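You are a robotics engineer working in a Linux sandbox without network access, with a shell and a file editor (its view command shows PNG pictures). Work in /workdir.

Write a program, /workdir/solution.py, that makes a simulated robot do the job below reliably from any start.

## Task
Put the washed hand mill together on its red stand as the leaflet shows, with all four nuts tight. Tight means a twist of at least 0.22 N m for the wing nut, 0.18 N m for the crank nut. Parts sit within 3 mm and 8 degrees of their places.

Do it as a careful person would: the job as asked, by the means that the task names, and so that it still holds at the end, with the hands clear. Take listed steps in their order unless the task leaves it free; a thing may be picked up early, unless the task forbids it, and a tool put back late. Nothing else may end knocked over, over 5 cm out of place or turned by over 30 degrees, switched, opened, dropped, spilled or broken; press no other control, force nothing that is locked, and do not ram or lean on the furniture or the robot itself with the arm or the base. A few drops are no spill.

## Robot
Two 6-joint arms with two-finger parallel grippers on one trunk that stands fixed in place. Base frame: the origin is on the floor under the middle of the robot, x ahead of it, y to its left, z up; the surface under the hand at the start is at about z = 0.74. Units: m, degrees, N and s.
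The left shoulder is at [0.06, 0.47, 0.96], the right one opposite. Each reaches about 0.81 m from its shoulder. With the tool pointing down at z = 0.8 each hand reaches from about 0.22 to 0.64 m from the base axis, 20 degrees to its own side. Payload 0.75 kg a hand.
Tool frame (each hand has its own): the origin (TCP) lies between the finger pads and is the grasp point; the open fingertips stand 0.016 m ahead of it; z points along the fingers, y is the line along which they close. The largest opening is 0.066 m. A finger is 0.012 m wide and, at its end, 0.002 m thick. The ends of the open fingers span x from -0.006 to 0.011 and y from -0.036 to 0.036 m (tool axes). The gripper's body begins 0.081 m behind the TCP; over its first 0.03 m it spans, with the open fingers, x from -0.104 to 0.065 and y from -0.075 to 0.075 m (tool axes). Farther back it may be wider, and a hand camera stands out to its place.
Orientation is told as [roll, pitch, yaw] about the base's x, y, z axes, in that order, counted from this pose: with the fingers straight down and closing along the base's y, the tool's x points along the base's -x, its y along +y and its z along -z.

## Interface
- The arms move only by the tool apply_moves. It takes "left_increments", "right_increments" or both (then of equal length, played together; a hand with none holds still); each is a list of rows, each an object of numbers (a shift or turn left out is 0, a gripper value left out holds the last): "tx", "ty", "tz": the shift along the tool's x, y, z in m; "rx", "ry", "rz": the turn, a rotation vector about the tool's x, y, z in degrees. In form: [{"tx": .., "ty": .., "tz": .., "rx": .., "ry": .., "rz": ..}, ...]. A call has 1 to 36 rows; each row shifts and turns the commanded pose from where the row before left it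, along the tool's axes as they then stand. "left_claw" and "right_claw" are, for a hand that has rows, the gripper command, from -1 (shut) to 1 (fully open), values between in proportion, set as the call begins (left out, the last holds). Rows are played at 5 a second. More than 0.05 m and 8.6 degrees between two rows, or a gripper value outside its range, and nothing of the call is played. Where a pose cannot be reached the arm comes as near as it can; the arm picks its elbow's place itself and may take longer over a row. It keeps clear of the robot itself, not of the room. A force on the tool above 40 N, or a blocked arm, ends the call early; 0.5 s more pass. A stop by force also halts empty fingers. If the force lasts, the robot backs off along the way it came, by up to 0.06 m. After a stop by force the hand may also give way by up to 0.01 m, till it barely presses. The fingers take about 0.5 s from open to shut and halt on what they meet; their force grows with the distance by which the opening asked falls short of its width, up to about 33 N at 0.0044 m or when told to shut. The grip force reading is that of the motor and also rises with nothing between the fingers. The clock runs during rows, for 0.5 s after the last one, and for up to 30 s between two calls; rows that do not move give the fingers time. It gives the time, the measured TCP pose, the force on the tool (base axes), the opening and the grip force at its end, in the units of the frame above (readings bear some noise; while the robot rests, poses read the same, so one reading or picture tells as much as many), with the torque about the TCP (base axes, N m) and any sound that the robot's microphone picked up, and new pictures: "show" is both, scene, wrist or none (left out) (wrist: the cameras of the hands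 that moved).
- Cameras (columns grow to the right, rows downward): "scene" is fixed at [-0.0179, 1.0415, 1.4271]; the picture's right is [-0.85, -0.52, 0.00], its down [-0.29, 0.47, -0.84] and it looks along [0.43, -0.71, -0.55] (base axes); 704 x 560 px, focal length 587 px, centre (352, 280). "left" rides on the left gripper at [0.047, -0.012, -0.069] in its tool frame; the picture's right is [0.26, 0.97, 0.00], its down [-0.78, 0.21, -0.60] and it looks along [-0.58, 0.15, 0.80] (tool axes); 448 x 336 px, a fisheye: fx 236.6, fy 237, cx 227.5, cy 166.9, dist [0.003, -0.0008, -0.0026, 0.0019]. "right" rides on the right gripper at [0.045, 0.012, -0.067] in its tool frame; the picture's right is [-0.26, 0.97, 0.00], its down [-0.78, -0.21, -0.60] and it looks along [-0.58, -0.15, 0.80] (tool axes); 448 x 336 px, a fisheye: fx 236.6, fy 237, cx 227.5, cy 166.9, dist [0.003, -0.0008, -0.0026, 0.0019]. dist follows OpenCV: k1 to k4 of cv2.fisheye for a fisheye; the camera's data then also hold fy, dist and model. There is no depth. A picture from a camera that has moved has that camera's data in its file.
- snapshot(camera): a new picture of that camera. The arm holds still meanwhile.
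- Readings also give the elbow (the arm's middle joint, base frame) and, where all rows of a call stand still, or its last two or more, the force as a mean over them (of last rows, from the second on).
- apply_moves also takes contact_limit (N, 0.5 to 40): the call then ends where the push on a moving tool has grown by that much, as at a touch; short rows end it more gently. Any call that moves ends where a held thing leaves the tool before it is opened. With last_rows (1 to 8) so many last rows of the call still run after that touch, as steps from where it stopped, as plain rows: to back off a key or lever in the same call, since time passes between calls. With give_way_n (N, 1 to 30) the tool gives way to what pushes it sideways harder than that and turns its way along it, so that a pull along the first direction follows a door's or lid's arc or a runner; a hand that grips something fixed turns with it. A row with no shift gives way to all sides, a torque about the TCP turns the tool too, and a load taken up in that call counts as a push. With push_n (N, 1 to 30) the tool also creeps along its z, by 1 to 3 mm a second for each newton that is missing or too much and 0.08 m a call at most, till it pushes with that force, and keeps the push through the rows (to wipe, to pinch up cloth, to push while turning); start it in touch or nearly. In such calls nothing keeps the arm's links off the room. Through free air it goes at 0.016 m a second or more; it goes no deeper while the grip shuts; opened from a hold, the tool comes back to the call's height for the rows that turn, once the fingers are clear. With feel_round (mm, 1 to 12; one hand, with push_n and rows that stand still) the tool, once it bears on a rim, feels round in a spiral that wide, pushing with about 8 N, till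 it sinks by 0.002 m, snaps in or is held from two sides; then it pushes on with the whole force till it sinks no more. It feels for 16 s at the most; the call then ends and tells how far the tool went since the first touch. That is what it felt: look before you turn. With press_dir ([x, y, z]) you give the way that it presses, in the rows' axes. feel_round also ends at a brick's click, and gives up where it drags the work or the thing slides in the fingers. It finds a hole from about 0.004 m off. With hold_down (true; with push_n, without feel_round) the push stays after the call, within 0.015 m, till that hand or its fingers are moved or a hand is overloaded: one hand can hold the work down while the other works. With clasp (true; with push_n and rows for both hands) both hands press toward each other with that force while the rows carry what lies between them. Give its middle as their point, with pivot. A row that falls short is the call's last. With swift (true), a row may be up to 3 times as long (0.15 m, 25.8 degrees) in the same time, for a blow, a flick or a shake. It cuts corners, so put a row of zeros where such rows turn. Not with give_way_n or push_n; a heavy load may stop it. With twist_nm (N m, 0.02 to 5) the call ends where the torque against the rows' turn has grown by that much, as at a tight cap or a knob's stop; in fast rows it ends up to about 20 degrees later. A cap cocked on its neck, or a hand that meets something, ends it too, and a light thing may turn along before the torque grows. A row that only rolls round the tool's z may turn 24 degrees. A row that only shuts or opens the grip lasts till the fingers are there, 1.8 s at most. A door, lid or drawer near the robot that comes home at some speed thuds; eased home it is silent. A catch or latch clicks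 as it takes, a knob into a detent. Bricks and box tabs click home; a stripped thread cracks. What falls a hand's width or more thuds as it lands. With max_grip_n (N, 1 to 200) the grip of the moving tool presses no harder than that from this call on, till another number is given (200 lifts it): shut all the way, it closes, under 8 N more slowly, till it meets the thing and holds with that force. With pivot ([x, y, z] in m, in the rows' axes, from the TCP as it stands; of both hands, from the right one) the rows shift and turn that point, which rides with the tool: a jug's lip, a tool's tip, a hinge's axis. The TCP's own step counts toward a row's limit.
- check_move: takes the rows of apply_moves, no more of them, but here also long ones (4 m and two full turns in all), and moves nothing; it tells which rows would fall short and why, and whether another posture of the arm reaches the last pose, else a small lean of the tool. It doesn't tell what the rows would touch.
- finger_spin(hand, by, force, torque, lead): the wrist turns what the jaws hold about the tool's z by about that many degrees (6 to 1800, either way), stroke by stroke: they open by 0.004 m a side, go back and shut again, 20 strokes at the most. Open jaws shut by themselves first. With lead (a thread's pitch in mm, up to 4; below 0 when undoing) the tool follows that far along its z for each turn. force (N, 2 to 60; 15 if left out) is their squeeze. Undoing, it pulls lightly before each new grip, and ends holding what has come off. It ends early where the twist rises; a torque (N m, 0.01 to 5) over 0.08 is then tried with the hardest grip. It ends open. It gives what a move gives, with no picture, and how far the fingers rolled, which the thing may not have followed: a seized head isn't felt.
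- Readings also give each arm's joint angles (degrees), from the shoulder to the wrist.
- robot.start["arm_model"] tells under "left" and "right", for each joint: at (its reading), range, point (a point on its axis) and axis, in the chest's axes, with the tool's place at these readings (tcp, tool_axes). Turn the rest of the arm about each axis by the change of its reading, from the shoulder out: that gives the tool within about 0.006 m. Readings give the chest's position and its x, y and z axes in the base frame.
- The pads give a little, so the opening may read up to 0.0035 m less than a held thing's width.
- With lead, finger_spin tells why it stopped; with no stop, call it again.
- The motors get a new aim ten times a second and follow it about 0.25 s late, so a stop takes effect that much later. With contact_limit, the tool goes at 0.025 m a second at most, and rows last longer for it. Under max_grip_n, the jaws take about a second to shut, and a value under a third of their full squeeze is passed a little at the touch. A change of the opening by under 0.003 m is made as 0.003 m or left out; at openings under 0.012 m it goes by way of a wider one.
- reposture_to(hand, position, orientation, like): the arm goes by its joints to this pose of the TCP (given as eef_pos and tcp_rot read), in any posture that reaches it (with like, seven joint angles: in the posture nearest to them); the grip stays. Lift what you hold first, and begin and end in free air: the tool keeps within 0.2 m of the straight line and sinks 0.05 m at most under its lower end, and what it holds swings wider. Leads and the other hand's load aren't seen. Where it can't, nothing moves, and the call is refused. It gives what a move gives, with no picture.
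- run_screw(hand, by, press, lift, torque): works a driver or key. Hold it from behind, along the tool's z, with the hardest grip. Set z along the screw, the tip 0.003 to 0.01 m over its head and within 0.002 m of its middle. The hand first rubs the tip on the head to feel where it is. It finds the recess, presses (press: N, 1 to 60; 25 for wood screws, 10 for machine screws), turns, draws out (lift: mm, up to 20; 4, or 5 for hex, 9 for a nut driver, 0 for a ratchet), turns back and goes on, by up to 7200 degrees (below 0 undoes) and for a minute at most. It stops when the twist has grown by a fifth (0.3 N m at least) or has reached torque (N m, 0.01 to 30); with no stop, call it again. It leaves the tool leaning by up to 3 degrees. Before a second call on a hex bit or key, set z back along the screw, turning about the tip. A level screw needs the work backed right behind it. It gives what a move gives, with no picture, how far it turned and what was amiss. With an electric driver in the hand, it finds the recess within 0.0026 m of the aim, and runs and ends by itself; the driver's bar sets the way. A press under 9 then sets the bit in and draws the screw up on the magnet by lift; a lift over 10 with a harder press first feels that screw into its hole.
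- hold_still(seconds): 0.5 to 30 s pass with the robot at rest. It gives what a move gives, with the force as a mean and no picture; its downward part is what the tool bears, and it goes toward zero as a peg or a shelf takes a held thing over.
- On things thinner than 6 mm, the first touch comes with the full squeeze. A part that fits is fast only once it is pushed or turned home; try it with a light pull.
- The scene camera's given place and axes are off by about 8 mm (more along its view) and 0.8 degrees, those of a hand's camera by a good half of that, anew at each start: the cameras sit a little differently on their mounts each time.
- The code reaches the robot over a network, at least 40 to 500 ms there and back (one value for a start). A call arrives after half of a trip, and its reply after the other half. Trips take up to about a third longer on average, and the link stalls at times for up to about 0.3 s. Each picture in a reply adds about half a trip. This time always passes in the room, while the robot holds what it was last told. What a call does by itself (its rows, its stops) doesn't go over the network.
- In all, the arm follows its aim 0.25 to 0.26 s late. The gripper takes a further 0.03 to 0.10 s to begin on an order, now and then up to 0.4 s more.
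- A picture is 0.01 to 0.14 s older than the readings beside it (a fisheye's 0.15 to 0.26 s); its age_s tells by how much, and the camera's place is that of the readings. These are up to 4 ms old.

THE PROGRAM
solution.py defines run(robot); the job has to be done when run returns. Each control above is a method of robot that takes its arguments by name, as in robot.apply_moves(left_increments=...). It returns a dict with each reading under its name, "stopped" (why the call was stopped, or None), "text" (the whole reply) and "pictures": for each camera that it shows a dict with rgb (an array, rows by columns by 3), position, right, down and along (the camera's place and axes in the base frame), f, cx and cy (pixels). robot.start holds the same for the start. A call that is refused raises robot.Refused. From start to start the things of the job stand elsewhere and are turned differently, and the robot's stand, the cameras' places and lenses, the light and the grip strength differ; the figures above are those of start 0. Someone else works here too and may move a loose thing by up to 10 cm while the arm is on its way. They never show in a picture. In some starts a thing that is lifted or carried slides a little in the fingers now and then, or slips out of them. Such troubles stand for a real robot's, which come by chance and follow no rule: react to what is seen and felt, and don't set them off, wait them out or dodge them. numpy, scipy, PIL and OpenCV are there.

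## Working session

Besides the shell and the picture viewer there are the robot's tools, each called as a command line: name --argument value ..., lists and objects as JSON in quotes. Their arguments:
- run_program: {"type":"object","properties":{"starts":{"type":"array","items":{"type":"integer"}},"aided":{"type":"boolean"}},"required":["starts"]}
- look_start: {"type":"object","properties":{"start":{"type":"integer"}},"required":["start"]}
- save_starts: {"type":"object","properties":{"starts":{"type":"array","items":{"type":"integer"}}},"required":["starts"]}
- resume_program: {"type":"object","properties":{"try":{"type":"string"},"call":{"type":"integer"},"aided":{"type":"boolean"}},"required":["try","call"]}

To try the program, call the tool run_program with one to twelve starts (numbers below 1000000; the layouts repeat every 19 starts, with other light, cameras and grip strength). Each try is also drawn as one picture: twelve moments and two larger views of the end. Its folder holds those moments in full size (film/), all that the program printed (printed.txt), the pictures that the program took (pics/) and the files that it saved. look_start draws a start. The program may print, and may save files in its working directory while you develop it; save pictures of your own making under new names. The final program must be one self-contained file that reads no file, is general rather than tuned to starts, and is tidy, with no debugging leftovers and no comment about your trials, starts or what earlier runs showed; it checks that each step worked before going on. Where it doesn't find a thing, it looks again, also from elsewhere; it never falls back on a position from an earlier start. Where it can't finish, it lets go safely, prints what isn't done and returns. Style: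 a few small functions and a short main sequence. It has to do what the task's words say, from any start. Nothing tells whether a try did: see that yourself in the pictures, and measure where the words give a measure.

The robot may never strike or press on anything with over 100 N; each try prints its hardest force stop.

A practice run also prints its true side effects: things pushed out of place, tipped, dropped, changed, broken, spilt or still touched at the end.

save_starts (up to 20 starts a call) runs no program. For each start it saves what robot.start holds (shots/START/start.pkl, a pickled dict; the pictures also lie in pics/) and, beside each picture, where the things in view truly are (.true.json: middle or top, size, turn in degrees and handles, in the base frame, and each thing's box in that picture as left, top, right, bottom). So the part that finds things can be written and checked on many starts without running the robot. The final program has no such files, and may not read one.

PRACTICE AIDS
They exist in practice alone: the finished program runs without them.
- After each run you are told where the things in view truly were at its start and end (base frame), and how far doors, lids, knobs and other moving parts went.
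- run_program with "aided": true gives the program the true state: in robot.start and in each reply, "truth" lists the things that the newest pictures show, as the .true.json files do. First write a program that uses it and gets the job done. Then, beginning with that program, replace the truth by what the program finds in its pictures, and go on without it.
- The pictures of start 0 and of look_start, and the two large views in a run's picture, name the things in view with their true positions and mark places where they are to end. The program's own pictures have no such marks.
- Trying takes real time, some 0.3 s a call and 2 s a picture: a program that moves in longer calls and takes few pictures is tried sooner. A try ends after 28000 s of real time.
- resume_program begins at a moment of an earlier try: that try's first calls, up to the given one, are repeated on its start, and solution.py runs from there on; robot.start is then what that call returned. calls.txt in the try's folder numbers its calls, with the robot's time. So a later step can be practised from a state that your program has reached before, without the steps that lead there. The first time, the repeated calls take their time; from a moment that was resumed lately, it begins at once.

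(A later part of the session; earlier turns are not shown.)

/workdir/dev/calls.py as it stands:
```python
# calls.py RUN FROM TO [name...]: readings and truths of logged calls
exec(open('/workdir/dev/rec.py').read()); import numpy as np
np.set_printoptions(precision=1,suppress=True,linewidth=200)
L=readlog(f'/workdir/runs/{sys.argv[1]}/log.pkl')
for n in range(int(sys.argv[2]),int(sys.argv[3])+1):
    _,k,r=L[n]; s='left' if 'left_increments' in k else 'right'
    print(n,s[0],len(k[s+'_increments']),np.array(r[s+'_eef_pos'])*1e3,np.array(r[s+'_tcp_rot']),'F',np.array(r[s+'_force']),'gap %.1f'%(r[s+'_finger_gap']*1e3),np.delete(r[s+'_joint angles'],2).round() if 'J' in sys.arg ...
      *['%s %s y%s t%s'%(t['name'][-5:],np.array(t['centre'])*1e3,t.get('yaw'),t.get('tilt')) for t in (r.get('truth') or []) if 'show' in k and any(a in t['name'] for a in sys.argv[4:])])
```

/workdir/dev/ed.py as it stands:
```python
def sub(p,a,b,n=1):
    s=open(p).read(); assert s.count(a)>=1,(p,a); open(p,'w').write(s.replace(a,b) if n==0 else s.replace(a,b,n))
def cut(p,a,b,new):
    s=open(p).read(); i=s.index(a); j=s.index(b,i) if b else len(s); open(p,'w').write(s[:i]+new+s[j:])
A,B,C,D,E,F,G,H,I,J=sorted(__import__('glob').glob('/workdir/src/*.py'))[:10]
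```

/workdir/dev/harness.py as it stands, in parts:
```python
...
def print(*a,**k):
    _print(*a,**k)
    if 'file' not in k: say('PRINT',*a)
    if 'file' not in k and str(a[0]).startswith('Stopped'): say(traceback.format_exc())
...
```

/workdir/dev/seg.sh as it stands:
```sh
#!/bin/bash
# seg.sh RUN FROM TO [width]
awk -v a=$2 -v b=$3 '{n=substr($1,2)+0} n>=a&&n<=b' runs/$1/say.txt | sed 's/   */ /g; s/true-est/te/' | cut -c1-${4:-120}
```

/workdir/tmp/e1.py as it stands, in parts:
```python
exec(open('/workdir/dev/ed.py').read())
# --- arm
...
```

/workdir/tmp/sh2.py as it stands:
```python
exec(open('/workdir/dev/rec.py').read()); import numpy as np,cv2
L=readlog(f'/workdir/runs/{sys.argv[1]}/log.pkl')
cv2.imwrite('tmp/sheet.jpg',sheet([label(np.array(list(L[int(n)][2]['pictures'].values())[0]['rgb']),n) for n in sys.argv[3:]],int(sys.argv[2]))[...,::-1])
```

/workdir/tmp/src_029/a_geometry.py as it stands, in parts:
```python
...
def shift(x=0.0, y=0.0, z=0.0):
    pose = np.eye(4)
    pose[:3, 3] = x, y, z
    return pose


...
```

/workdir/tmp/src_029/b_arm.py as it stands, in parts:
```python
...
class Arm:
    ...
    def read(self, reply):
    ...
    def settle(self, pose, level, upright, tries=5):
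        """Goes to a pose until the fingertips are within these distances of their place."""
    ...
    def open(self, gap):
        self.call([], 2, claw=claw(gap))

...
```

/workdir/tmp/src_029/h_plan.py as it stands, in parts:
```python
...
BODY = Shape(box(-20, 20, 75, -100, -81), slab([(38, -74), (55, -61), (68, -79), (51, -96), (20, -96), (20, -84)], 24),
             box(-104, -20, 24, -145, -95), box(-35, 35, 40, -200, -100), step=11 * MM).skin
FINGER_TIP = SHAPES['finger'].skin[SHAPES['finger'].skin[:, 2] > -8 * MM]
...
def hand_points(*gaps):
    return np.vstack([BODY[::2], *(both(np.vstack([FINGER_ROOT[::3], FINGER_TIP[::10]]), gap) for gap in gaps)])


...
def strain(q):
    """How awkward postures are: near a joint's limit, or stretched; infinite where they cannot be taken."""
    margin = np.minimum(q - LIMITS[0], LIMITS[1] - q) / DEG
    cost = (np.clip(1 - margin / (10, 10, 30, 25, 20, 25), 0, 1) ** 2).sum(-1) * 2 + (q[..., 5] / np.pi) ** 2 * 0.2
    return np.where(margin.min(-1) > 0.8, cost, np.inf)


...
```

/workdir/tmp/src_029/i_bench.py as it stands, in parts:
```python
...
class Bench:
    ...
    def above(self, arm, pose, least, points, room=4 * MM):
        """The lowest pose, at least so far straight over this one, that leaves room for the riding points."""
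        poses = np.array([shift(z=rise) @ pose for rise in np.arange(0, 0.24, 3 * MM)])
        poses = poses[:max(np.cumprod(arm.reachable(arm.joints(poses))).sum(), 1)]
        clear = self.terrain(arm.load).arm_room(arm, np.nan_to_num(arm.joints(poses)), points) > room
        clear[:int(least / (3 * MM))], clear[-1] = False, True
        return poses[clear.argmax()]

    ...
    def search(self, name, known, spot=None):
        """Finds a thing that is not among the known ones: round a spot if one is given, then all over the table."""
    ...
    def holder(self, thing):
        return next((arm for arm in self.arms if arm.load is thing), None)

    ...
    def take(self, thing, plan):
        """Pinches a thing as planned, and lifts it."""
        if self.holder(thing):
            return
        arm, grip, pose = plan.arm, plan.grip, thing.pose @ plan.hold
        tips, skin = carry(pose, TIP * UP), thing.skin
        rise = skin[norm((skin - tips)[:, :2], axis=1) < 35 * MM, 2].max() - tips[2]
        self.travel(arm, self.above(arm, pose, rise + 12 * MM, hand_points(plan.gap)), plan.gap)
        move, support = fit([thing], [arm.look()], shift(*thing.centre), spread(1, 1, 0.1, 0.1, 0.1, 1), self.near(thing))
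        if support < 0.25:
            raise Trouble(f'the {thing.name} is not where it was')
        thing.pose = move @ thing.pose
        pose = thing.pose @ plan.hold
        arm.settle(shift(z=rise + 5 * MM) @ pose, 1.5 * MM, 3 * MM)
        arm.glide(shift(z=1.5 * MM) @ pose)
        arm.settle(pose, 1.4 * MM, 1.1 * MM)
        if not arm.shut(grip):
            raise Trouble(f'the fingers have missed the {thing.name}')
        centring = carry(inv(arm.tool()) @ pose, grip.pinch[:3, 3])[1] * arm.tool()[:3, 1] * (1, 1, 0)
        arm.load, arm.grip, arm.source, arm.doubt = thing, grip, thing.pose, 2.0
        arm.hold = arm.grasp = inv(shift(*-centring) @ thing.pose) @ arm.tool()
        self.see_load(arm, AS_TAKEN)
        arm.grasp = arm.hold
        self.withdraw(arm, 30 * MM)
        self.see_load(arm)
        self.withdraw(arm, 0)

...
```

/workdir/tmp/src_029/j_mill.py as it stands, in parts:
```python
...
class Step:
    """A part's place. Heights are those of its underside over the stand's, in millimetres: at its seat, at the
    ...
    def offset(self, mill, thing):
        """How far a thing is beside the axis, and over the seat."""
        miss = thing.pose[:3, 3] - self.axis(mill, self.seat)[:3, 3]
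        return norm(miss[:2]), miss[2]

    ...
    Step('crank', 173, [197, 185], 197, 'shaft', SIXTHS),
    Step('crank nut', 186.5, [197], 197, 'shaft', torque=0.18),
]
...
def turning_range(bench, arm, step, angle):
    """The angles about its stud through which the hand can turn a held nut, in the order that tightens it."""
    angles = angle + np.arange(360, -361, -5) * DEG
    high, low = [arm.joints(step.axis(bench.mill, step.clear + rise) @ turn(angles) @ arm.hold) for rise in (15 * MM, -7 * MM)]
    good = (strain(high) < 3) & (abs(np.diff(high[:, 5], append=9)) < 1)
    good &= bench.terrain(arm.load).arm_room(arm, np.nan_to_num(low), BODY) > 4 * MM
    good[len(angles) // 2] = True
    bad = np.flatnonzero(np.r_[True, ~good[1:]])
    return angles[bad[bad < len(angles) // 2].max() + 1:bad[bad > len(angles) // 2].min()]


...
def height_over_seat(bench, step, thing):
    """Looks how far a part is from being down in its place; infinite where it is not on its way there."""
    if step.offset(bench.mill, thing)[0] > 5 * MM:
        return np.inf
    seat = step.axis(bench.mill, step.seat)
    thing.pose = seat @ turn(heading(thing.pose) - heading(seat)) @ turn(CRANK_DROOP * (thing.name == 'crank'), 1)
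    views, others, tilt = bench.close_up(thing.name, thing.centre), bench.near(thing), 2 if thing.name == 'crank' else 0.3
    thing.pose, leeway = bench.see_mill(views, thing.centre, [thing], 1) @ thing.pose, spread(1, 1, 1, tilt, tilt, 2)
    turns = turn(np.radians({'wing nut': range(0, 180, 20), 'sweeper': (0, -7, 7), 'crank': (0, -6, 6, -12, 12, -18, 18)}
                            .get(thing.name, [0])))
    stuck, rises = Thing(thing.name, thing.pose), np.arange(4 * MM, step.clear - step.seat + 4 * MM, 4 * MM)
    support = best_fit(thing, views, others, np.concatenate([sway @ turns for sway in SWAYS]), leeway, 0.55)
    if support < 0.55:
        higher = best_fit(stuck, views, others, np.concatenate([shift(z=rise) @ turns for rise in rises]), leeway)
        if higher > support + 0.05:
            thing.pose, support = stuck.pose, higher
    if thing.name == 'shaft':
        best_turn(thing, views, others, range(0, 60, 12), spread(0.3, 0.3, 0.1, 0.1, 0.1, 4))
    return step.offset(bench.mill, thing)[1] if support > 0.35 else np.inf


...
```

```bash
cd /workdir && cat > tmp/e30.py <<'EOF'
exec(open('/workdir/dev/ed.py').read())
sub(J,"    if step.offset(bench.mill, thing)[0] > 5 * MM:\n        return np.inf","    if bench.holder(thing) or step.offset(bench.mill, thing)[0] > 5 * MM:\n        return np.inf")
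sub(H,"""             box(-104, -20, 24, -145, -95), box(-35, 35, 40, -200, -100), step=11 * MM).skin""","""             box(-60, -20, 24, -95, -83), box(-104, -20, 24, -145, -95), box(-35, 35, 40, -200, -100),
             step=11 * MM).skin""")
sub(J,"Step('crank nut', 186.5, [197], 197,","Step('crank nut', 186.5, [198], 197,")
sub(J,"""    good = (strain(high) < 3) & (abs(np.diff(high[:, 5], append=9)) < 1)""","""    good = (strain(high) < 3) & (abs(high[:, 5]) < 158 * DEG)""")
sub(I,"arm.settle(shift(z=rise + 5 * MM) @ pose, 1.5 * MM, 3 * MM)","arm.settle(self.above(arm, pose, rise + 7 * MM, hand_points(plan.gap), -np.inf), 1.5 * MM, 3 * MM)")
EOF
python3 tmp/e30.py; bash dev/seg.sh 029_start186 171 190 170; bash dev/seg.sh 029_start178 196 224 150
```

```text
[171] fit see_mill round plate 2 sup 0.64 [0.2 0.0 -0.3 -0.0 -0.0 -0.1]
[171] seated -0.2 auger [0.8 -0.2] sup 0.67 te [-3.2 2.1 1.0] tilt 0 z 114
[171] == install guard 
[173] fit measure guard 2 sup 0.79 [0.0 0.0 -0.0 -0.0 0.0 0.0]
[173] ready guard (512,667,20 l0) L2.0 g0 t16/16 slide 16
[175] fit take guard 1 sup 0.81 [-0.3 0.0 0.0 0.0 0.0 0.2]
[176] glide settle [-1.0 2.6 -5.6] miss [-0.6 -0.5 -1.1] 0.3deg F [-3.3 -1.9 0.8]
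[177] glide take [0.6 0.5 -13.5] miss [0.6 -0.2 0.7] 0.1deg F [0.8 0.1 1.1]
[178] glide settle [-0.6 0.2 -2.2] miss [0.5 -0.3 0.2] 0.1deg F [1.2 0.6 1.2]
[179] shut 3.4 of 4.0 True
[180] load guard sup 0.82/0.82 [-0.3 0.4 0.2 0.1 0.1 -0.9] gap 3.4 te [-6.5 1.0 -0.3] tilt 0 z 20
[181] glide withdraw [0.0 0.0 30.0] miss [-0.8 0.0 -2.0] 0.2deg F [0.6 -0.3 -2.7]
[182] load guard sup 0.81/0.81 [0.1 0.0 0.0 -0.1 -0.0 -0.1] gap 3.4 te [-6.5 0.1 -0.4] tilt 0 z 48
[184] glide put_on [-0.6 1.4 -147.2] miss [0.3 -0.8 -0.2] 0.4deg F [1.1 -0.1 0.2]
[186] glide withdraw [0.0 0.0 147.0] miss [-0.0 0.4 -0.4] 0.3deg F [-5.3 2.0 -1.5]
[188] fit see_mill auger 2 sup 0.62 [-0.9 0.4 0.5 -0.0 -0.0 0.0]
[188] seated 2.6 guard [1.3 2.6] sup 0.75 te [-2.4 1.9 -0.2] tilt 2 z 66
[188] == install spacer 0
[190] fit measure spacer 2 sup 0.72 [0.1 0.0 0.1 -0.0 -0.0 1.5]
[190] ready spacer (358,253,14 l0) L0.9 g0 t8/8 slide 8
[196] fit see_mill auger 2 sup 0.56 [0.5 -0.0 0.1 0.0 0.0 0.1]
[196] seated 1.0 guard [0.6 1.0] sup 0.76 te [-6.8 1.9 -0.7] tilt 0 z 64
[196] == install spacer 0
[198] fit measure spacer 2 sup 0.72 [0.0 0.1 -0.2 0.0 -0.0 9.4]
[198] ready spacer (344,273,14 l0) L0.0 g0 t0/0 slide 0
[200] fit take spacer 1 sup 0.67 [0.1 -0.1 -0.0 0.0 -0.0 -0.0]
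[201] glide settle [1.0 -0.9 -6.5] miss [-0.4 0.4 1.1] 0.2deg F [-0.6 1.1 0.6]
[202] glide take [0.4 -0.4 -20.7] miss [-1.2 0.9 -2.1] 0.3deg F [-0.8 0.2 1.3]
[203] glide settle [1.2 -0.9 0.6] miss [2.4 -1.6 0.9] 0.4deg F [-1.0 -0.1 -0.8]
[204] glide settle [-2.4 1.6 -0.9] miss [1.2 -0.8 0.3] 0.3deg F [1.9 -1.7 -1.7]
[205] shut 16.6 of 18.0 True
[206] load spacer sup 0.62/0.62 [0.4 0.9 0.2 0.0 -0.0 0.1] gap 16.6 te [-6.9 0.6 -0.3] tilt 0 z 13
[207] glide withdraw [0.0 0.0 30.0] miss [1.6 0.0 0.2] 0.2deg F [0.4 -0.4 -2.6]
[208] load spacer sup 0.64/0.65 [-0.1 0.0 0.1 0.0 0.0 0.0] gap 16.6 te [-7.7 1.5 -0.3] tilt 0 z 43
[209] !! call Trouble the left arm was stopped (stopped in row 23 (left hand): the held thing left the tool; the commanded pose is now the measured on
[209] PRINT Starting over, as the left arm was stopped (stopped in row 23 (left hand): the held thing left the tool; the commanded pose is now the mea
[209] recover [None, 'spacer']
[210] shut 0.0 of 18.0 False
[212] glide withdraw [0.0 0.0 18.0] miss [-1.7 0.7 -3.2] 0.2deg F [-0.4 -0.4 -1.2]
[214] fit measure spacer 2 sup 0.13 [0.0 0.2 -0.3 -0.0 -0.0 -0.1]
[214] search spacer [0.5 0.3 0.8]
[222] found spacer (499,191,10 l89)
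[224] fit measure spacer 2 sup 0.63 [-0.2 0.0 0.0 0.4 3.5 -0.5]
[224] !! make_ready Trouble the spacer cannot be taken as it lies
[224] PRINT Starting over, as the spacer cannot be taken as it lies.
[224] recover [None, None]
```

```bash
cd /workdir && python3 tmp/sh2.py 029_start186 3 187 188 189 190 314 315 >/dev/null; cp tmp/sheet.jpg tmp/sheetA.jpg; python3 tmp/sh2.py 029_start178 2 223 224 >/dev/null; bash dev/seg.sh 029_start186 300 345 150 | grep -v "glide settle\|glide take"
```

```text
[300] glide withdraw [0.0 0.0 30.0] miss [-2.9 -0.6 -8.2] 0.9deg F [1.2 0.3 -7.4]
[301] glide withdraw [2.9 0.6 8.2] miss [-1.9 0.3 -2.8] 0.6deg F [2.2 0.5 -7.1]
[302] load eared plate sup 0.56/0.57 [0.0 -0.0 -0.0 0.1 -0.7 -0.1] gap 57.8 te [1.5 5.4 -0.0] tilt 1 z 37
[307] glide lower [1.4 -0.7 -87.2] miss [1.0 1.1 2.6] 0.8deg F [-0.1 0.0 -4.0]
[307] peck
[308] load eared plate sup 0.57/0.58 [0.0 -0.0 0.0 -0.0 0.0 -0.1] gap 57.8 te [-3.1 1.3 -0.3] tilt 1 z 130
[308] fit see_mill spacer 1 sup 0.59 [0.4 0.5 -0.0 -0.0 0.0 -0.1]
[309] glide lower [-0.7 -0.6 -5.1] miss [0.3 1.2 2.0] 0.3deg F [0.8 0.2 -3.9]
[310] glide lower [-0.3 -1.2 -9.0] miss [-0.3 0.1 1.1] 0.2deg F [-0.2 0.0 -4.7]
[311] glide lower [0.3 -0.1 -3.6] miss [-0.6 0.4 1.1] 0.4deg F [0.0 -0.9 -3.2]
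[312] glide put_on [0.5 -0.4 -22.1] miss [-0.2 0.3 2.0] 0.5deg F [-0.3 -1.6 -2.4]
[314] glide withdraw [0.0 0.0 120.0] miss [0.7 0.1 6.5] 0.7deg F [-0.1 -0.5 -1.6]
[316] fit see_mill spacer 2 sup 0.60 [0.2 -0.4 -0.3 -0.0 0.0 0.0]
[316] seated 1.2 eared plate [0.4 1.2] sup 0.64 te [-3.1 0.9 0.1] tilt 1 z 96
[316] == install buffer 0
[319] fit measure buffer 2 sup 0.71 [0.0 -0.0 -0.0 -0.0 -0.0 -0.3]
[319] ready buffer (398,-36,5 l0) L0.8 g0 t8/8 slide 4
[322] fit take buffer 1 sup 0.65 [0.6 0.2 0.0 -0.0 -0.0 0.1]
[328] shut 20.3 of 22.0 True
[329] load buffer sup 0.47/0.47 [-0.4 0.6 0.0 0.0 0.0 -1.2] gap 20.3 te [-1.8 1.4 0.3] tilt 0 z 5
[330] glide withdraw [0.0 0.0 30.0] miss [1.1 -1.1 1.5] 0.3deg F [1.3 -1.5 -2.5]
[331] load buffer sup 0.61/0.61 [-0.0 0.1 0.0 -0.0 -0.1 -0.0] gap 20.3 te [-1.7 1.6 -0.1] tilt 0 z 36
[333] glide lower [-0.6 -0.5 -6.4] miss [-0.1 0.1 -0.3] 0.1deg F [1.9 0.8 1.9]
[333] peck
[334] load buffer sup 0.57/0.59 [-0.0 0.0 0.0 -0.0 0.0 0.0] gap 20.3 te [-3.4 2.5 -0.3] tilt 0 z 122
[334] fit see_mill eared plate 1 sup 0.64 [0.1 0.3 0.0 -0.0 0.0 -0.0]
[335] glide lower [0.2 0.2 -2.2] miss [-0.3 -0.2 -0.8] 0.1deg F [-0.3 0.2 1.0]
[336] glide lower [0.3 0.2 -6.2] miss [-0.8 0.0 -0.1] 0.1deg F [0.6 -0.8 1.4]
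[337] glide put_on [0.8 -0.0 -12.7] miss [-0.7 0.1 0.7] 0.1deg F [0.4 -0.7 1.6]
[339] glide withdraw [0.0 0.0 30.0] miss [0.2 -0.2 1.3] 0.1deg F [-0.6 -0.1 -2.4]
[341] fit see_mill eared plate 2 sup 0.59 [-0.5 0.0 0.2 -0.0 0.0 0.1]
[341] seated 0.8 buffer [0.9 0.8] sup 0.66 te [-3.1 2.2 -0.7] tilt 1 z 97
[341] == install buffer 120
[344] fit measure buffer 2 sup 0.76 [0.0 0.0 0.0 -0.0 0.0 0.0]
[344] ferry buffer (492,-317,5 l0) R1.2 g0 t0/0 -> (380,-10,4 l0)Traceback (most recent call last):
  File "/workdir/tmp/sh2.py", line 3, in <module>
    cv2.imwrite('tmp/sheet.jpg',sheet([label(np.array(list(L[int(n)][2]['pictures'].values())[0]['rgb']),n) for n in sys.argv[3:]],int(sys.argv[2]))[...,::-1])
                                                      ~~~~~~~~~~~~~~~~~~~~~~~~~~~~~~~~~~~~~~~^^^
IndexError: list index out of range
```

View /workdir/tmp/sheetA.jpg

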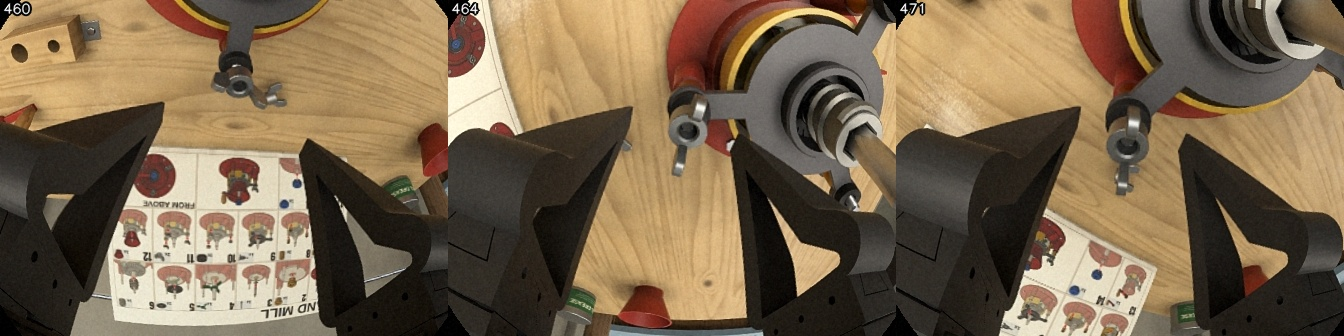

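View /workdir/tmp/sheet.jpg

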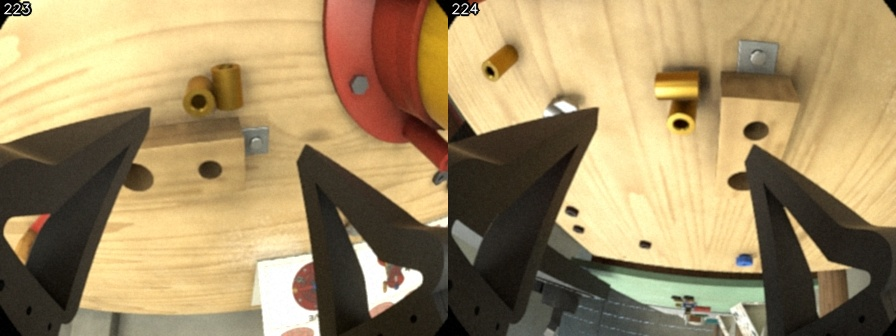

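```bash
cd /workdir; diff -r src tmp/src_029 | grep -c '^[<>]'; python3 tmp/sh2.py 029_start186 3 187 188 340 341 422 423 >/dev/null; bash dev/seg.sh 029_start186 360 460 150 | grep  "seated\|load\|==\|HEIGHT\|range\|put_on"
```

```text
11
[368] load buffer sup 0.51/0.51 [0.1 0.7 0.0 0.0 -0.0 0.1] gap 20.6 te [-2.1 0.5 0.5] tilt 0 z 5
[370] load buffer sup 0.60/0.61 [-0.1 0.1 0.0 -0.0 -0.0 0.0] gap 20.6 te [-2.3 0.8 -0.3] tilt 0 z 34
[373] load buffer sup 0.54/0.55 [0.0 -0.0 -0.0 0.0 -0.0 -0.0] gap 20.6 te [-3.9 1.8 -0.5] tilt 0 z 124
[376] glide put_on [-0.6 -0.0 -12.6] miss [0.3 0.0 0.6] 0.2deg F [0.7 -1.0 1.2]
[380] seated 2.7 buffer [0.5 2.7] sup 0.66 te [-3.4 2.2 -1.0] tilt 1 z 99
[380] == install buffer 240
[392] load buffer sup 0.53/0.53 [-0.2 0.4 0.2 -0.0 0.0 0.4] gap 20.8 te [-0.6 2.4 0.1] tilt 0 z 5
[394] load buffer sup 0.53/0.55 [0.0 -0.0 0.1 -0.0 -0.0 0.0] gap 20.8 te [-0.5 2.3 -0.7] tilt 0 z 35
[396] load buffer sup 0.53/0.56 [0.0 0.0 0.0 0.0 -0.0 -0.0] gap 20.8 te [-1.0 1.0 -0.6] tilt 0 z 28
[410] load buffer sup 0.55/0.55 [-0.2 0.9 -0.2 0.0 -0.0 -0.1] gap 20.6 te [-2.0 0.6 0.6] tilt 0 z 5
[412] load buffer sup 0.63/0.64 [-0.1 0.0 -0.0 0.0 0.0 -0.0] gap 20.6 te [-2.1 0.8 0.6] tilt 0 z 34
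[415] load buffer sup 0.58/0.58 [0.0 0.0 0.0 -0.0 -0.0 -0.0] gap 20.6 te [-2.9 1.2 0.2] tilt 0 z 123
[419] glide put_on [0.5 0.6 -10.2] miss [-0.0 -0.7 0.7] 0.3deg F [1.0 0.4 0.3]
[423] seated 0.6 buffer [0.7 0.6] sup 0.57 te [-1.8 1.3 -0.7] tilt 1 z 97
[423] == install wing nut 0
[431] load wing nut sup 0.64/0.67 [0.4 0.7 0.3 0.0 -0.0 0.8] gap 37.6 te [-1.3 -0.4 -0.9] tilt 90 z 9
[433] load wing nut sup 0.68/0.74 [0.0 0.0 0.1 0.0 0.0 -0.0] gap 37.6 te [-1.0 0.2 -1.3] tilt 90 z 37
[435] load wing nut sup 0.69/0.72 [0.0 -0.1 -0.2 -0.0 0.1 0.0] gap 37.6 te [-5.4 2.7 -0.1] tilt 13 z 36
[447] load wing nut sup 0.59/0.60 [-1.1 0.6 -0.0 0.2 -0.1 0.0] gap 16.9 te [-4.2 2.8 -0.1] tilt 0 z 12
[449] load wing nut sup 0.66/0.67 [-0.0 0.1 -0.0 0.0 -0.1 -0.1] gap 16.9 te [-4.3 2.7 -0.5] tilt 0 z 41
[449] range 90
[452] load wing nut sup 0.68/0.68 [0.0 -0.0 0.0 -0.0 0.1 0.1] gap 16.9 te [-2.9 1.9 -0.4] tilt 0 z 129
[460] HEIGHT 8.4 wing nut [1.5 8.4] sup 0.61 te [-3.4 2.0 -0.8] tilt 0 z 120
```

View /workdir/tmp/sheet.jpg

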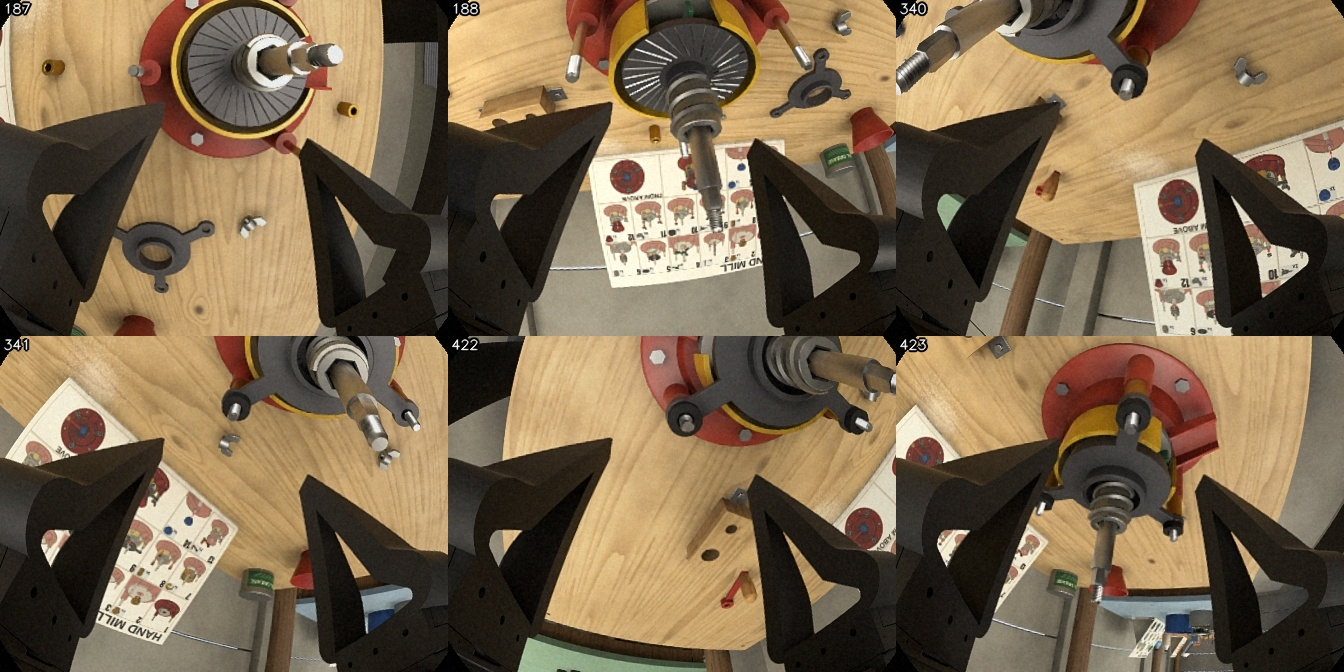

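```bash
cd /workdir; grep -h "seated.* guard\|HEIGHT.* guard" runs/*/say.txt | sed 's/.*guard//; s/true-est \[[^]]*\]//' | tr '\n' ';' | sed 's/   */ /g; s/sup //g'; echo; grep -h "ready guard" runs/02*/say.txt | awk '{print $(NF-2),$NF}' | sort | uniq -c | tr '\n' ';'; cat tmp/r8.py
```

```text
 [0.3 0.7] tilt 0 z 64; [0.7 0.6] tilt 0 z 64; [1.6 0.3] tilt 0 z 64; [0.4 0.8] tilt 0 z 64; [0.1 0.5] tilt 0 z 64; [0.7 0.4] tilt 0 z 64; [0.3 0.6] tilt 0 z 64; [1.1 0.6] tilt 0 z 64; [0.5 0.2] 0.81 tilt 0 z 64; [0.3 0.7] 0.81 tilt 0 z 64; [1.2 1.1] 0.80 tilt 0 z 64; [0.1 0.6] 0.82 tilt 0 z 64; [0.5 0.2] 0.73 tilt 0 z 64; [0.7 0.6] 0.82 tilt 0 z 64; [1.1 0.8] 0.81 tilt 0 z 64; [0.2 1.2] 0.78 tilt 0 z 64; [0.7 0.9] 0.84 tilt 0 z 64; [0.9 0.2] 0.82 tilt 0 z 64; [0.5 0.1] 0.81 tilt 0 z 64; [0.4 0.6] 0.75 tilt 0 z 64; [0.3 0.6] 0.74 tilt 0 z 64; [0.5 0.5] 0.75 tilt 0 z 64; [0.9 0.5] 0.82 tilt 0 z 64; [0.4 0.8] 0.80 tilt 0 z 64; [0.9 0.7] 0.77 tilt 0 z 64; [0.8 0.7] 0.77 tilt 0 z 64; [1.1 0.6] 0.80 tilt 0 z 64; [0.4 0.7] 0.80 tilt 0 z 64; [0.4 0.7] 0.81 tilt 0 z 64; [0.3 0.4] 0.73 tilt 0 z 64; [0.6 0.2] 0.79 tilt 0 z 64; [0.3 0.3] 0.80 tilt 0 z 64; [0.2 0.8] 0.82 tilt 0 z 64; [0.8 0.2] 0.79 tilt 0 z 64; [0.5 0.9] 0.79 tilt 0 z 64; [0.6 1.0] 0.76 tilt 0 z 64; [0.4 0.6] 0.76 tilt 0 z 64; [0.6 0.2] 0.79 tilt 0 z 64; [0.5 0.9] 0.80 tilt 0 z 64; [1.3 2.6] 0.75 tilt 2 z 66; [0.7 0.4] 0.75 tilt 0 z 64; [0.6 0.2] 0.84 tilt 0 z 64;
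      1 t0/0 0;      1 t15/16 16;     42 t16/16 16;      1 t24/24 0;      2 t24/24 16;      1 t8/8 0;exec(open('dev/replay.py').read())
def hook(g,r,b):
    def rep(tag,t,arm):
        T=[x for x in arm.reply['truth'] if 'guard' in x['name']]
        if t.name=='guard' and T: print(tag,'%.1f'%(g['wrap'](np.radians(T[0]['yaw']+90)-g['heading'](t.pose))*57.3),'' if tag!='end' else 'true %s t%s'%(T[0]['yaw']+90,T[0]['tilt']),end=' ')
    sl=g['Bench'].see_load; mr=g['make_ready']; h=g['height_over_seat']
    def SL(b,a,*x): v=sl(b,a,*x); rep('load',a.load,a); return v
    def MR(b,s,t):
        p=mr(b,s,t); rep('meas',t,p.arm); print('side %.0f stand %.1f'%(np.arctan2(p.hold[1,3],p.hold[0,3])*57.3,g['heading'](b.mill[0].pose)*57.3),end=' '); return p
    def H(b,s,t):
        x=h(b,s,t)
        if x<1: rep('end',t,b.arms[1]); print('h %.1f'%(x*1e3)); raise Stop
        return x
    g['Bench'].see_load=SL; g['make_ready']=MR; g['height_over_seat']=H
for d in sorted(glob.glob('runs/029*')):
    m=re.search(r'\[(\d+)\] == install guard',open(d+'/say.txt').read())
    if m: print(d[-3:],end=' '); replay(d[5:],int(m[1])+70,since=int(m[1]),hook=hook)
```

```bash
cd /workdir && for d in runs/0[12]*; do [ -f $d/say.txt ] && grep -A14 "held thing left the tool" $d/say.txt | grep -v PRINT | grep "recover \[.*'\|\] found\|cannot be taken\|nowhere\|ferry\|ready" | sed 's/^\[[0-9]*\]//; s/recover/\n   R/; s/None//g; s/ -> .*//' | tr -d "[]'," | awk -v d=${d#runs/} 'BEGIN{ORS=""} /^   R/{print "\n" d " "} {print $0}' | sed 's/   */ /g' | cut -c1-170; done | grep -v '^$' | tail -50
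```

```text
024_start154 R wing nut
 
024_start155 R auger 
024_start155 R spacer 
024_start155 R spacer
 
024_start158 R sweeper 
024_start158 R spacer
 
024_start160 R shaft ready shaft (536-10130 l1) L0.7 g1 t30/29 slide 0 
024_start160 R eared plate ready eared plate (5393376 l1) L1.0 g0 t25/24 slide 0 
024_start160 R wing nut ferry wing nut (3855910 l91) L7.7 g2 t20/8
 
024_start161 R wing nut 
024_start161 R wing nut
 
024_start162 R bush 
024_start162 R guard ready guard (31965619 l2) L2.0 g0 t15/16 slide 16
 
024_start163 R auger ready auger (386-120 l0) L0.4 g0 t16/16 slide 0 
024_start163 R wing nut ready wing nut (5493719 l0) L0.6 g0 t0/0 slide 0
 
024_start164 R round plate ready round plate (4444115 l0) L1.4 g0 t24/24 slide 0 
024_start164 R wing nut ferry wing nut (3689510 l90) L5.6 g1 t21/60
 
024_start170 R wing nut 
 
027_start171 R crank 
027_start171 R crank
 
027_start172 R crank 
027_start172 R crank 
027_start172 R crank 
027_start172 R crank 
027_start172 R crank found crank (361-6712 l85)
 ferry wing nut (6003009 l90) L4.3 g1 t34/44 ready hopper (58974339 l0) L0.8 g0 t22/22 slide 0
 
029_start174 R spacer ready spacer (353-3013 l0) L0.1 g0 t8/8 slide 0 ready hopper (54882239 l0) L0.8 g0 t21/22 slide 0
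 
029_start175 R round plate ready round plate (3414094 l0) L1.4 g0 t24/24 slide 0 ferry wing nut (4624729 l91) L4.6 g1 t35/44
 ferry wing nut (40031410 l89) L7.1 g1 t7/6 ready hopper (59261039 l0) L0.8 g0 t21/22 slide 0
 
029_start178 R spacer found spacer (49919110 l89) !! make_ready Trouble the spacer cannot be taken as it lies !! make_ready Trouble the spacer cannot be taken as it lies
 
029_start179 R guard ready guard (41561820 l0) L1.9 g0 t16/16 slide 16 ferry wing nut (2791249 l91) L5.3 g1 t35/44 ferry wing nut (5582229 l90) L6.3 g1 t10/56
 ferry wing nut (4521089 l90) L7.1 g1 t6/6 ferry wing nut (62029510 l92) L4.4 g1 t44/36 ready hopper (59271339 l0) L0.8 g0 t22/22 slide 0
 ferry wing nut (32410810 l88) L7.5 g2 t11/8 ferry wing nut (288-09 l91) L4.4 g1 t35/44 ready hopper (63160339 l0) L0.8 g0 t21/22 slide 0
 
029_start188 R wing nut found wing nut (3532809 l93) ferry wing nut (3532809 l90) L7.4 g2 t2/8 ferry wing nut (63810310 l91) L9.9 g2 t33/32 ready hopper (60262839 l0) L0.
 ferry wing nut (392-569 l90) R5.1 g1 t26/52
```

```bash
cd /workdir && cat > tmp/s4.py <<'EOF'
import glob,re,sys
n=0
for d in sorted(glob.glob('runs/'+sys.argv[1]+'*')):
    try: L=open(d+'/say.txt').read().splitlines()
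    except: continue
    n+=1
    for i,l in enumerate(L):
        if '!!' in l and ('left the tool' in l or 'slipped' in l):
            r=[x for x in L[i:i+3] if 'recover' in x]
            if not r or "'" not in r[0]: continue
            name=r[0].split("'")[1]; out=[]
            for x in L[i+1:]:
                if re.search(r'\] found '+name,x): out.append('F'+x.split(name)[1].strip())
                if '] ferry '+name in x: out.append('f'+re.search(r'\) ([LR][\d.]+)',x)[1])
                if '!!' in x: out.append('!'+x.split()[-3][:4]+x.split()[-1][:4] if 'left the tool' not in x else '!slip')
                if '] seated' in x: out.append('OK'); break
            print(d[5:8],d[14:],l.split()[0],name,' '.join(out)[:100])
print(n)
EOF
python3 tmp/s4.py "02[0-9]"
```

```text
021 104 [98] sweeper F(598,-87,12 l0) OK
021 105 [107] sweeper F(585,166,12 l0) OK
021 95 [438] wing nut F(532,407,10 l94) fL6.4 fL4.2 !theone) !abovseat !theone) !abovseat !theone) !abovseat !theone) !abo
021 97 [97] sweeper !toseen
021 99 [72] bush F(607,-233,15 l74) fR2.8 OK
022 118 [95] bush !toseen
022 126 [52] bush F(647,293,15 l74) fL5.1 F(465,621,17 l0) OK
022 127 [574] wing nut !theone) OK
022 128 [573] wing nut F(459,420,10 l121) fL6.0 fL6.0 fL6.0 fL6.0 fL6.0 !aslies fL6.0 fL6.0 fL6.0 fL6.0 fL6.0 !aslies fL6.0
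022 128 [945] wing nut F(403,368,10 l121) fL6.0 fL6.0 fL6.0 !slip F(422,429,9 l120) fL6.0 fL6.0 fL6.0 fL6.0 !theone) fL6.0 
022 128 [1001] wing nut F(422,429,9 l120) fL6.0 fL6.0 fL6.0 fL6.0 !theone) fL6.0 fL6.0 fL6.0 fL6.0 fL6.0 !theone) !inplac
022 129 [53] bush F(327,-25,16 l74) !slip F(369,-35,16 l75) fR2.6 OK
022 129 [79] bush F(369,-35,16 l75) fR2.6 OK
023 144 [192] bush F(601,408,10 l177) fL9.3 fL9.3 fL9.3 fL9.3 fL9.3 !aslies fL9.3 fL9.3 fL9.3 fL9.3 fL9.3 !aslies fL9.3
023 144 [462] bush F(601,409,10 l179) fL9.3 fL9.3 !slip F(485,125,10 l178) fL9.3 fL9.3 fL9.3 fL9.3 fL9.3 !aslies fL9.3 
023 144 [501] bush F(485,125,10 l178) fL9.3 fL9.3 fL9.3 fL9.3 fL9.3 !aslies fL9.3 fL9.3 fL9.3 fL9.3 !slip F(418,75,10 l
023 144 [666] bush F(418,75,10 l178) fL9.3 fL9.3 fL9.3 fL9.3 fL9.3 !aslies fL9.3 fL9.3 fL9.3 fL9.3 !slip F(426,62,10 l1
023 144 [831] bush F(426,62,10 l179) fL9.3 fL9.3 fL9.3 fL9.3 fL9.3 !aslies !inplac
024 152 [58] bush OK
024 153 [113] shaft F(565,128,11 l94) fL11.5 OK
024 153 [457] buffer OK
024 154 [109] sweeper OK
024 154 [427] wing nut F(495,142,14 l179) fL12.3 fL7.5 fL4.7 !theone) !slip OK
024 155 [149] auger F(656,381,20 l1) OK
024 155 [257] spacer F(358,-17,10 l89) OK
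024 155 [307] spacer !toseen
024 158 [141] sweeper F(538,54,12 l0) OK
024 158 [289] spacer F(656,163,8 l89) !aslies fL11.3 !downsome !aslies !aslies !aslies !aslies !aslies !aslies !inplac
024 160 [105] shaft OK
024 160 [326] eared plate OK
024 160 [432] wing nut fL7.7 fL5.6 !theone) !slip OK
024 161 [746] wing nut F(413,69,10 l91) fL8.5 fL4.4 !slip F(297,67,9 l0) !theone) OK
024 161 [786] wing nut F(297,67,9 l0) !theone) OK
024 162 [58] bush F(424,-9,16 l73) OK
024 162 [244] guard OK
024 163 [183] auger OK
024 163 [463] wing nut !theone) !slip OK
024 164 [141] round plate OK
024 164 [668] wing nut fL5.6 !theone) OK
024 170 [447] wing nut F(401,44,10 l0) !theone) !slip OK
027 171 [77] crank F(453,89,24 l3) !slip
027 171 [129] crank 
027 172 [93] crank !slip !slip !slip !slip F(361,-67,12 l85)
027 172 [149] crank !slip !slip !slip F(361,-67,12 l85)
027 172 [199] crank !slip !slip F(361,-67,12 l85)
027 172 [234] crank !slip F(361,-67,12 l85)
027 172 [266] crank F(361,-67,12 l85)
029 174 [218] spacer OK
029 175 [230] round plate OK
029 175 [849] wing nut !toseen
029 176 [1301] crank nut F(563,-38,37 l179) fR10.6 F(364,-49,10 l0) OK
029 177 [176] sweeper F(586,275,40 l114) !beout F(591,272,29 l109) !aslies !aslies !aslies !aslies !aslies !aslies !inplac
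029 178 [209] spacer F(499,191,10 l89) !aslies !aslies !aslies !aslies !aslies !aslies !aslies !aslies !inplac
029 179 [206] guard OK
029 188 [409] wing nut F(353,280,9 l93) fL7.4 fL6.0 F(345,297,9 l0) !theone) OK
029 189 [998] crank nut F(467,240,114 l86) !aslies !aslies !aslies !aslies !aslies !aslies !aslies !inplac
67
```

```bash
cd /workdir && bash dev/seg.sh 029_start175 184 215 175 | grep -v "PRINT\|recover"; python3 dev/calls.py 029_start175 192 196 J "round" | cut -c1-260; python3 tmp/sh2.py 029_start175 3 186 193 199 >/dev/null
```

```text
[184] found round plate (657,200,4 l0)
[186] fit measure round plate 2 sup 0.67 [0.1 0.1 0.1 -0.0 -0.0 -3.6]
[186] fit measure round plate 2 sup 0.67 [0.0 -0.0 -0.0 -0.0 -0.0 -0.1]
[186] ready round plate (657,200,4 l0) L1.3 g0 t24/24 slide 0
[188] fit take round plate 1 sup 0.61 [0.1 0.3 0.2 -0.0 -0.1 -0.2]
[189] glide settle [1.7 2.6 -6.2] miss [0.1 0.4 -0.1] 0.2deg F [-4.5 2.4 1.1]
[190] glide take [-0.1 -0.4 -10.1] miss [0.6 0.0 -1.4] 0.3deg F [-3.2 1.0 1.5]
[191] shut 31.6 of 31.2 True
[192] load round plate sup 0.62/0.63 [-0.1 0.6 -0.4 0.1 0.1 0.5] gap 31.6 te [-3.1 -0.5 0.2] tilt 0 z 9
[193] glide withdraw [0.0 0.0 30.0] miss [-7.0 4.1 -28.4] 2.5deg F [7.9 -4.2 -8.8]
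[194] glide withdraw [7.0 -4.1 28.4] miss [-8.6 2.9 -28.1] 2.8deg F [9.5 -4.6 -11.2]
[195] !! call Trouble the left arm was stopped (stopped in row 8 (left hand): the arm was blocked; the commanded pose is now the measured one)
[196] shut 31.6 of 31.2 True
[197] glide withdraw [0.0 0.0 18.0] miss [-4.2 2.3 -16.7] 1.5deg F [1.3 -1.4 -6.6]
[198] glide withdraw [4.2 -2.3 16.7] miss [-6.8 3.5 -18.5] 1.7deg F [12.2 -4.8 -5.1]
[199] glide withdraw [6.8 -3.5 18.5] miss [-5.1 1.0 -14.0] 1.5deg F [8.1 -2.8 -8.8]
[200] load round plate sup 0.50/0.67 SLID [0.1 -0.0 -0.2 0.2 -4.3 -0.2] gap 31.6 te [-3.3 -0.1 0.2] tilt 0 z 14
[200] ferry round plate (643,206,9 l0) L1.9 g0 t20/20 -> (620,390,4 l0)
[201] !! call Trouble the left arm was stopped (stopped in row 10 (left hand): the arm was blocked; the commanded pose is now the measured one)
[202] shut 31.6 of 31.2 True
[203] glide withdraw [0.0 0.0 18.0] miss [-3.4 1.3 -16.5] 1.0deg F [6.5 -2.4 -7.4]
[204] glide withdraw [3.4 -1.3 16.5] miss [-5.7 2.2 -17.3] 1.7deg F [7.3 -3.7 -9.5]
[205] glide withdraw [5.7 -2.2 17.3] miss [-5.5 2.4 -17.5] 1.7deg F [6.0 -3.0 -9.1]
[206] load round plate sup 0.46/0.65 SLID [0.0 0.1 0.1 0.2 -5.1 -0.1] gap 31.6 te [-3.4 -0.8 -0.3] tilt 0 z 10
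[206] ferry round plate (626,214,6 l0) L2.6 g0 t15/15 -> (620,390,4 l0)
[207] !! call Trouble the left arm was stopped (stopped in row 9 (left hand): the arm was blocked; the commanded pose is now the measured one)
[208] shut 31.6 of 31.2 True
[209] glide withdraw [0.0 0.0 18.0] miss [-2.2 0.4 -12.8] 0.7deg F [4.9 -2.1 -6.2]
[210] glide withdraw [2.2 -0.4 12.8] miss [-4.3 2.5 -3.9] 1.0deg F [6.7 -2.0 -6.1]
[211] glide withdraw [4.3 -2.5 3.9] miss [-0.1 -0.8 0.9] 0.3deg F [-3.1 1.5 -3.1]
[212] load round plate sup 0.58/0.62 [-0.3 -0.0 -0.3 0.0 -2.3 -0.0] gap 31.6 te [-3.5 -0.2 -0.4] tilt 0 z 28
[212] ferry round plate (617,217,24 l1) L2.6 g0 t12/12 -> (340,410,4 l0)
192 l 1 [654.  205.6 765.6] [ -1.  -23.3 -22.4] F [-2.7  1.6  0.6] gap 31.6 [24. 61. 50.  0. 46.  1.]  plate [654. 200. 749.] y5.0 t0
193 l 11 [647.1 209.  767.3] [ -0.7 -20.9 -22.3] F [ 7.9 -4.2 -8.8] gap 31.6 [24. 60. 50.  0. 49.  1.] 
194 l 9 [645.8 207.8 767.9] [ -1.1 -20.5 -22.5] F [  9.5  -4.6 -11.2] gap 31.6 [24. 60. 50.  1. 50.  1.] 
195 l 8 [645.5 209.9 766.3] [ -0.7 -20.5 -22.8] F [-0.9  0.4 -3.8] gap 31.6 [24. 60. 50.  0. 49.  1.] stopped in row 8 (
196 l 3 [645.4 209.9 766.2] [ -0.7 -20.5 -22.8] F [-1.  -0.3 -2.7] gap 31.6 [24. 60. 50.  0. 49.  1.] Traceback (most recent call last):
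  File "/workdir/tmp/sh2.py", line 3, in <module>
    cv2.imwrite('tmp/sheet.jpg',sheet([label(np.array(list(L[int(n)][2]['pictures'].values())[0]['rgb']),n) for n in sys.argv[3:]],int(sys.argv[2]))[...,::-1])
                                                      ~~~~~~~~~~~~~~~~~~~~~~~~~~~~~~~~~~~~~~~^^^
IndexError: list index out of range
```

```bash
cd /workdir && python3 tmp/sh2.py 029_start175 3 186 192 200 >/dev/null; python3 - <<'EOF'
import glob,re,numpy as np
R=[]
for d in sorted(glob.glob('runs/02*')):
    try: L=open(d+'/say.txt').read().splitlines()
    except: continue
    for i,l in enumerate(L):
        m=re.search(r'(ready|ferry) (.*) \((-?\d+),(-?\d+),\d+ l\d+\) ([LR])',l)
        if m:
            r=np.hypot(int(m[3])-60,int(m[4])-(470 if m[5]=='L' else -470))
            w=[x for x in L[i:i+25] if 'glide withdraw' in x]
            if w and (r>640 or r>560 and 'plate' in m[2]): R.append((m[2],int(r),float(re.search(r'miss \[\s*\S+\s+\S+\s+(\S+)\]',w[0])[1])))
for n in sorted({r[0] for r in R}): print(n,' '.join('%d:%.0f'%r[1:] for r in sorted(R) if r[0]==n)[-400:])
EOF
```

```text
auger 640:-3 644:-1 645:-2 645:-2 660:1 660:2 661:1 670:-2 671:-2 692:-7 692:-3 697:-4 697:-3 699:-0 700:0 702:-2
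buffer 647:1 647:1 647:4 659:-2 660:-1 660:-1 660:-0 666:-3 666:-1 677:-1 678:-5 678:-4 678:-3 683:-3 683:-1 685:-6 685:-3 685:-2 690:-2 691:-3 699:-2 699:-2 699:-1 700:-1
bush 642:-5 644:-4 645:-5 654:-6 654:-1 654:0 655:-2 656:-4 660:-5 660:-5 660:-3 670:-5 685:-4 685:-3 692:-5 693:-5 693:-4 697:-4
crank 691:-0 713:-5 714:-4 721:-6 722:-8 722:-5 728:-6 728:-4 728:-4 735:-4 740:-6 765:-6
crank nut 640:2 663:-2 689:-0 704:-7 704:-3 704:-1 705:-2
eared plate 560:-11 563:-12 563:-11
hopper 668:-6
round plate 562:-10 562:-8 562:-7 607:4 611:2 621:-13 626:-10 626:-1 639:-16 655:-28
shaft 655:-0 656:-10 656:-2 676:2 680:-6 680:-6 683:-10 683:-8 683:-7 683:-7 683:-4 684:-5 685:-5 686:-9 687:-9 688:-12 689:-8 690:-11 690:-10 690:-10 690:-10 690:-10 690:-10 690:-8 690:-5 691:-4 692:-10 692:-10 692:-10 692:-9 692:-9 692:-9 692:-8 693:-10
spacer 642:-3 642:-0 644:-2 644:-2 649:-4 649:-2 650:-0 670:-1 671:-2 678:-7 687:3 688:-2 708:-0 709:-3 713:-26 714:-34 714:-3 714:-3 714:-2 714:4 715:-23 715:-2 715:-0 724:-2 724:-0
sweeper 649:-0 649:3 650:-9 650:-4 650:-3 650:-2 650:1 651:-1 652:-2 652:-2 655:-2 659:-2 661:-5 661:-3 661:-2 666:-4 666:-4 673:-5 674:-8 674:-3 709:-5 717:-4 727:-5 728:-2
wing nut 643:-1 671:-0 671:1 684:-1 684:-1 684:-0 721:-3
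```

View /workdir/tmp/sheet.jpg

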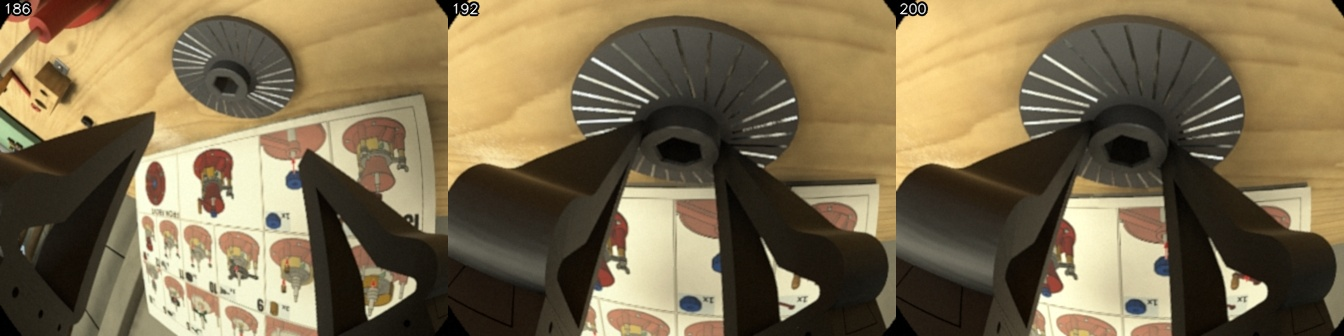

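```bash
cd /workdir && grep "glide withdraw" runs/02*/say.txt | awk '{for(i=1;i<=NF;i++) if($i=="miss"){v=$(i+3); sub(/\]/,"",v); if (v+0<-17) print}}' | sed 's/runs.//; s/.say.txt//; s/   */ /g; s/glide withdraw//' | grep -v "029_start175" | cut -c1-130 | head -30
```

```text
021_start100:[95]  [0.0 0.0 54.0] miss [-1.7 -0.1 -17.6] 1.0deg F [-1.7 1.4 -1.3]
021_start101:[226]  [0.0 0.0 27.0] miss [-10.1 5.6 -34.4] 2.9deg F [4.6 -2.0 -1.6]
021_start101:[242]  [0.0 0.0 30.0] miss [-6.9 2.4 -22.7] 2.0deg F [5.5 -2.2 -2.7]
021_start101:[266]  [0.0 0.0 18.0] miss [-10.3 2.6 -25.6] 2.5deg F [1.9 -0.5 -0.1]
```

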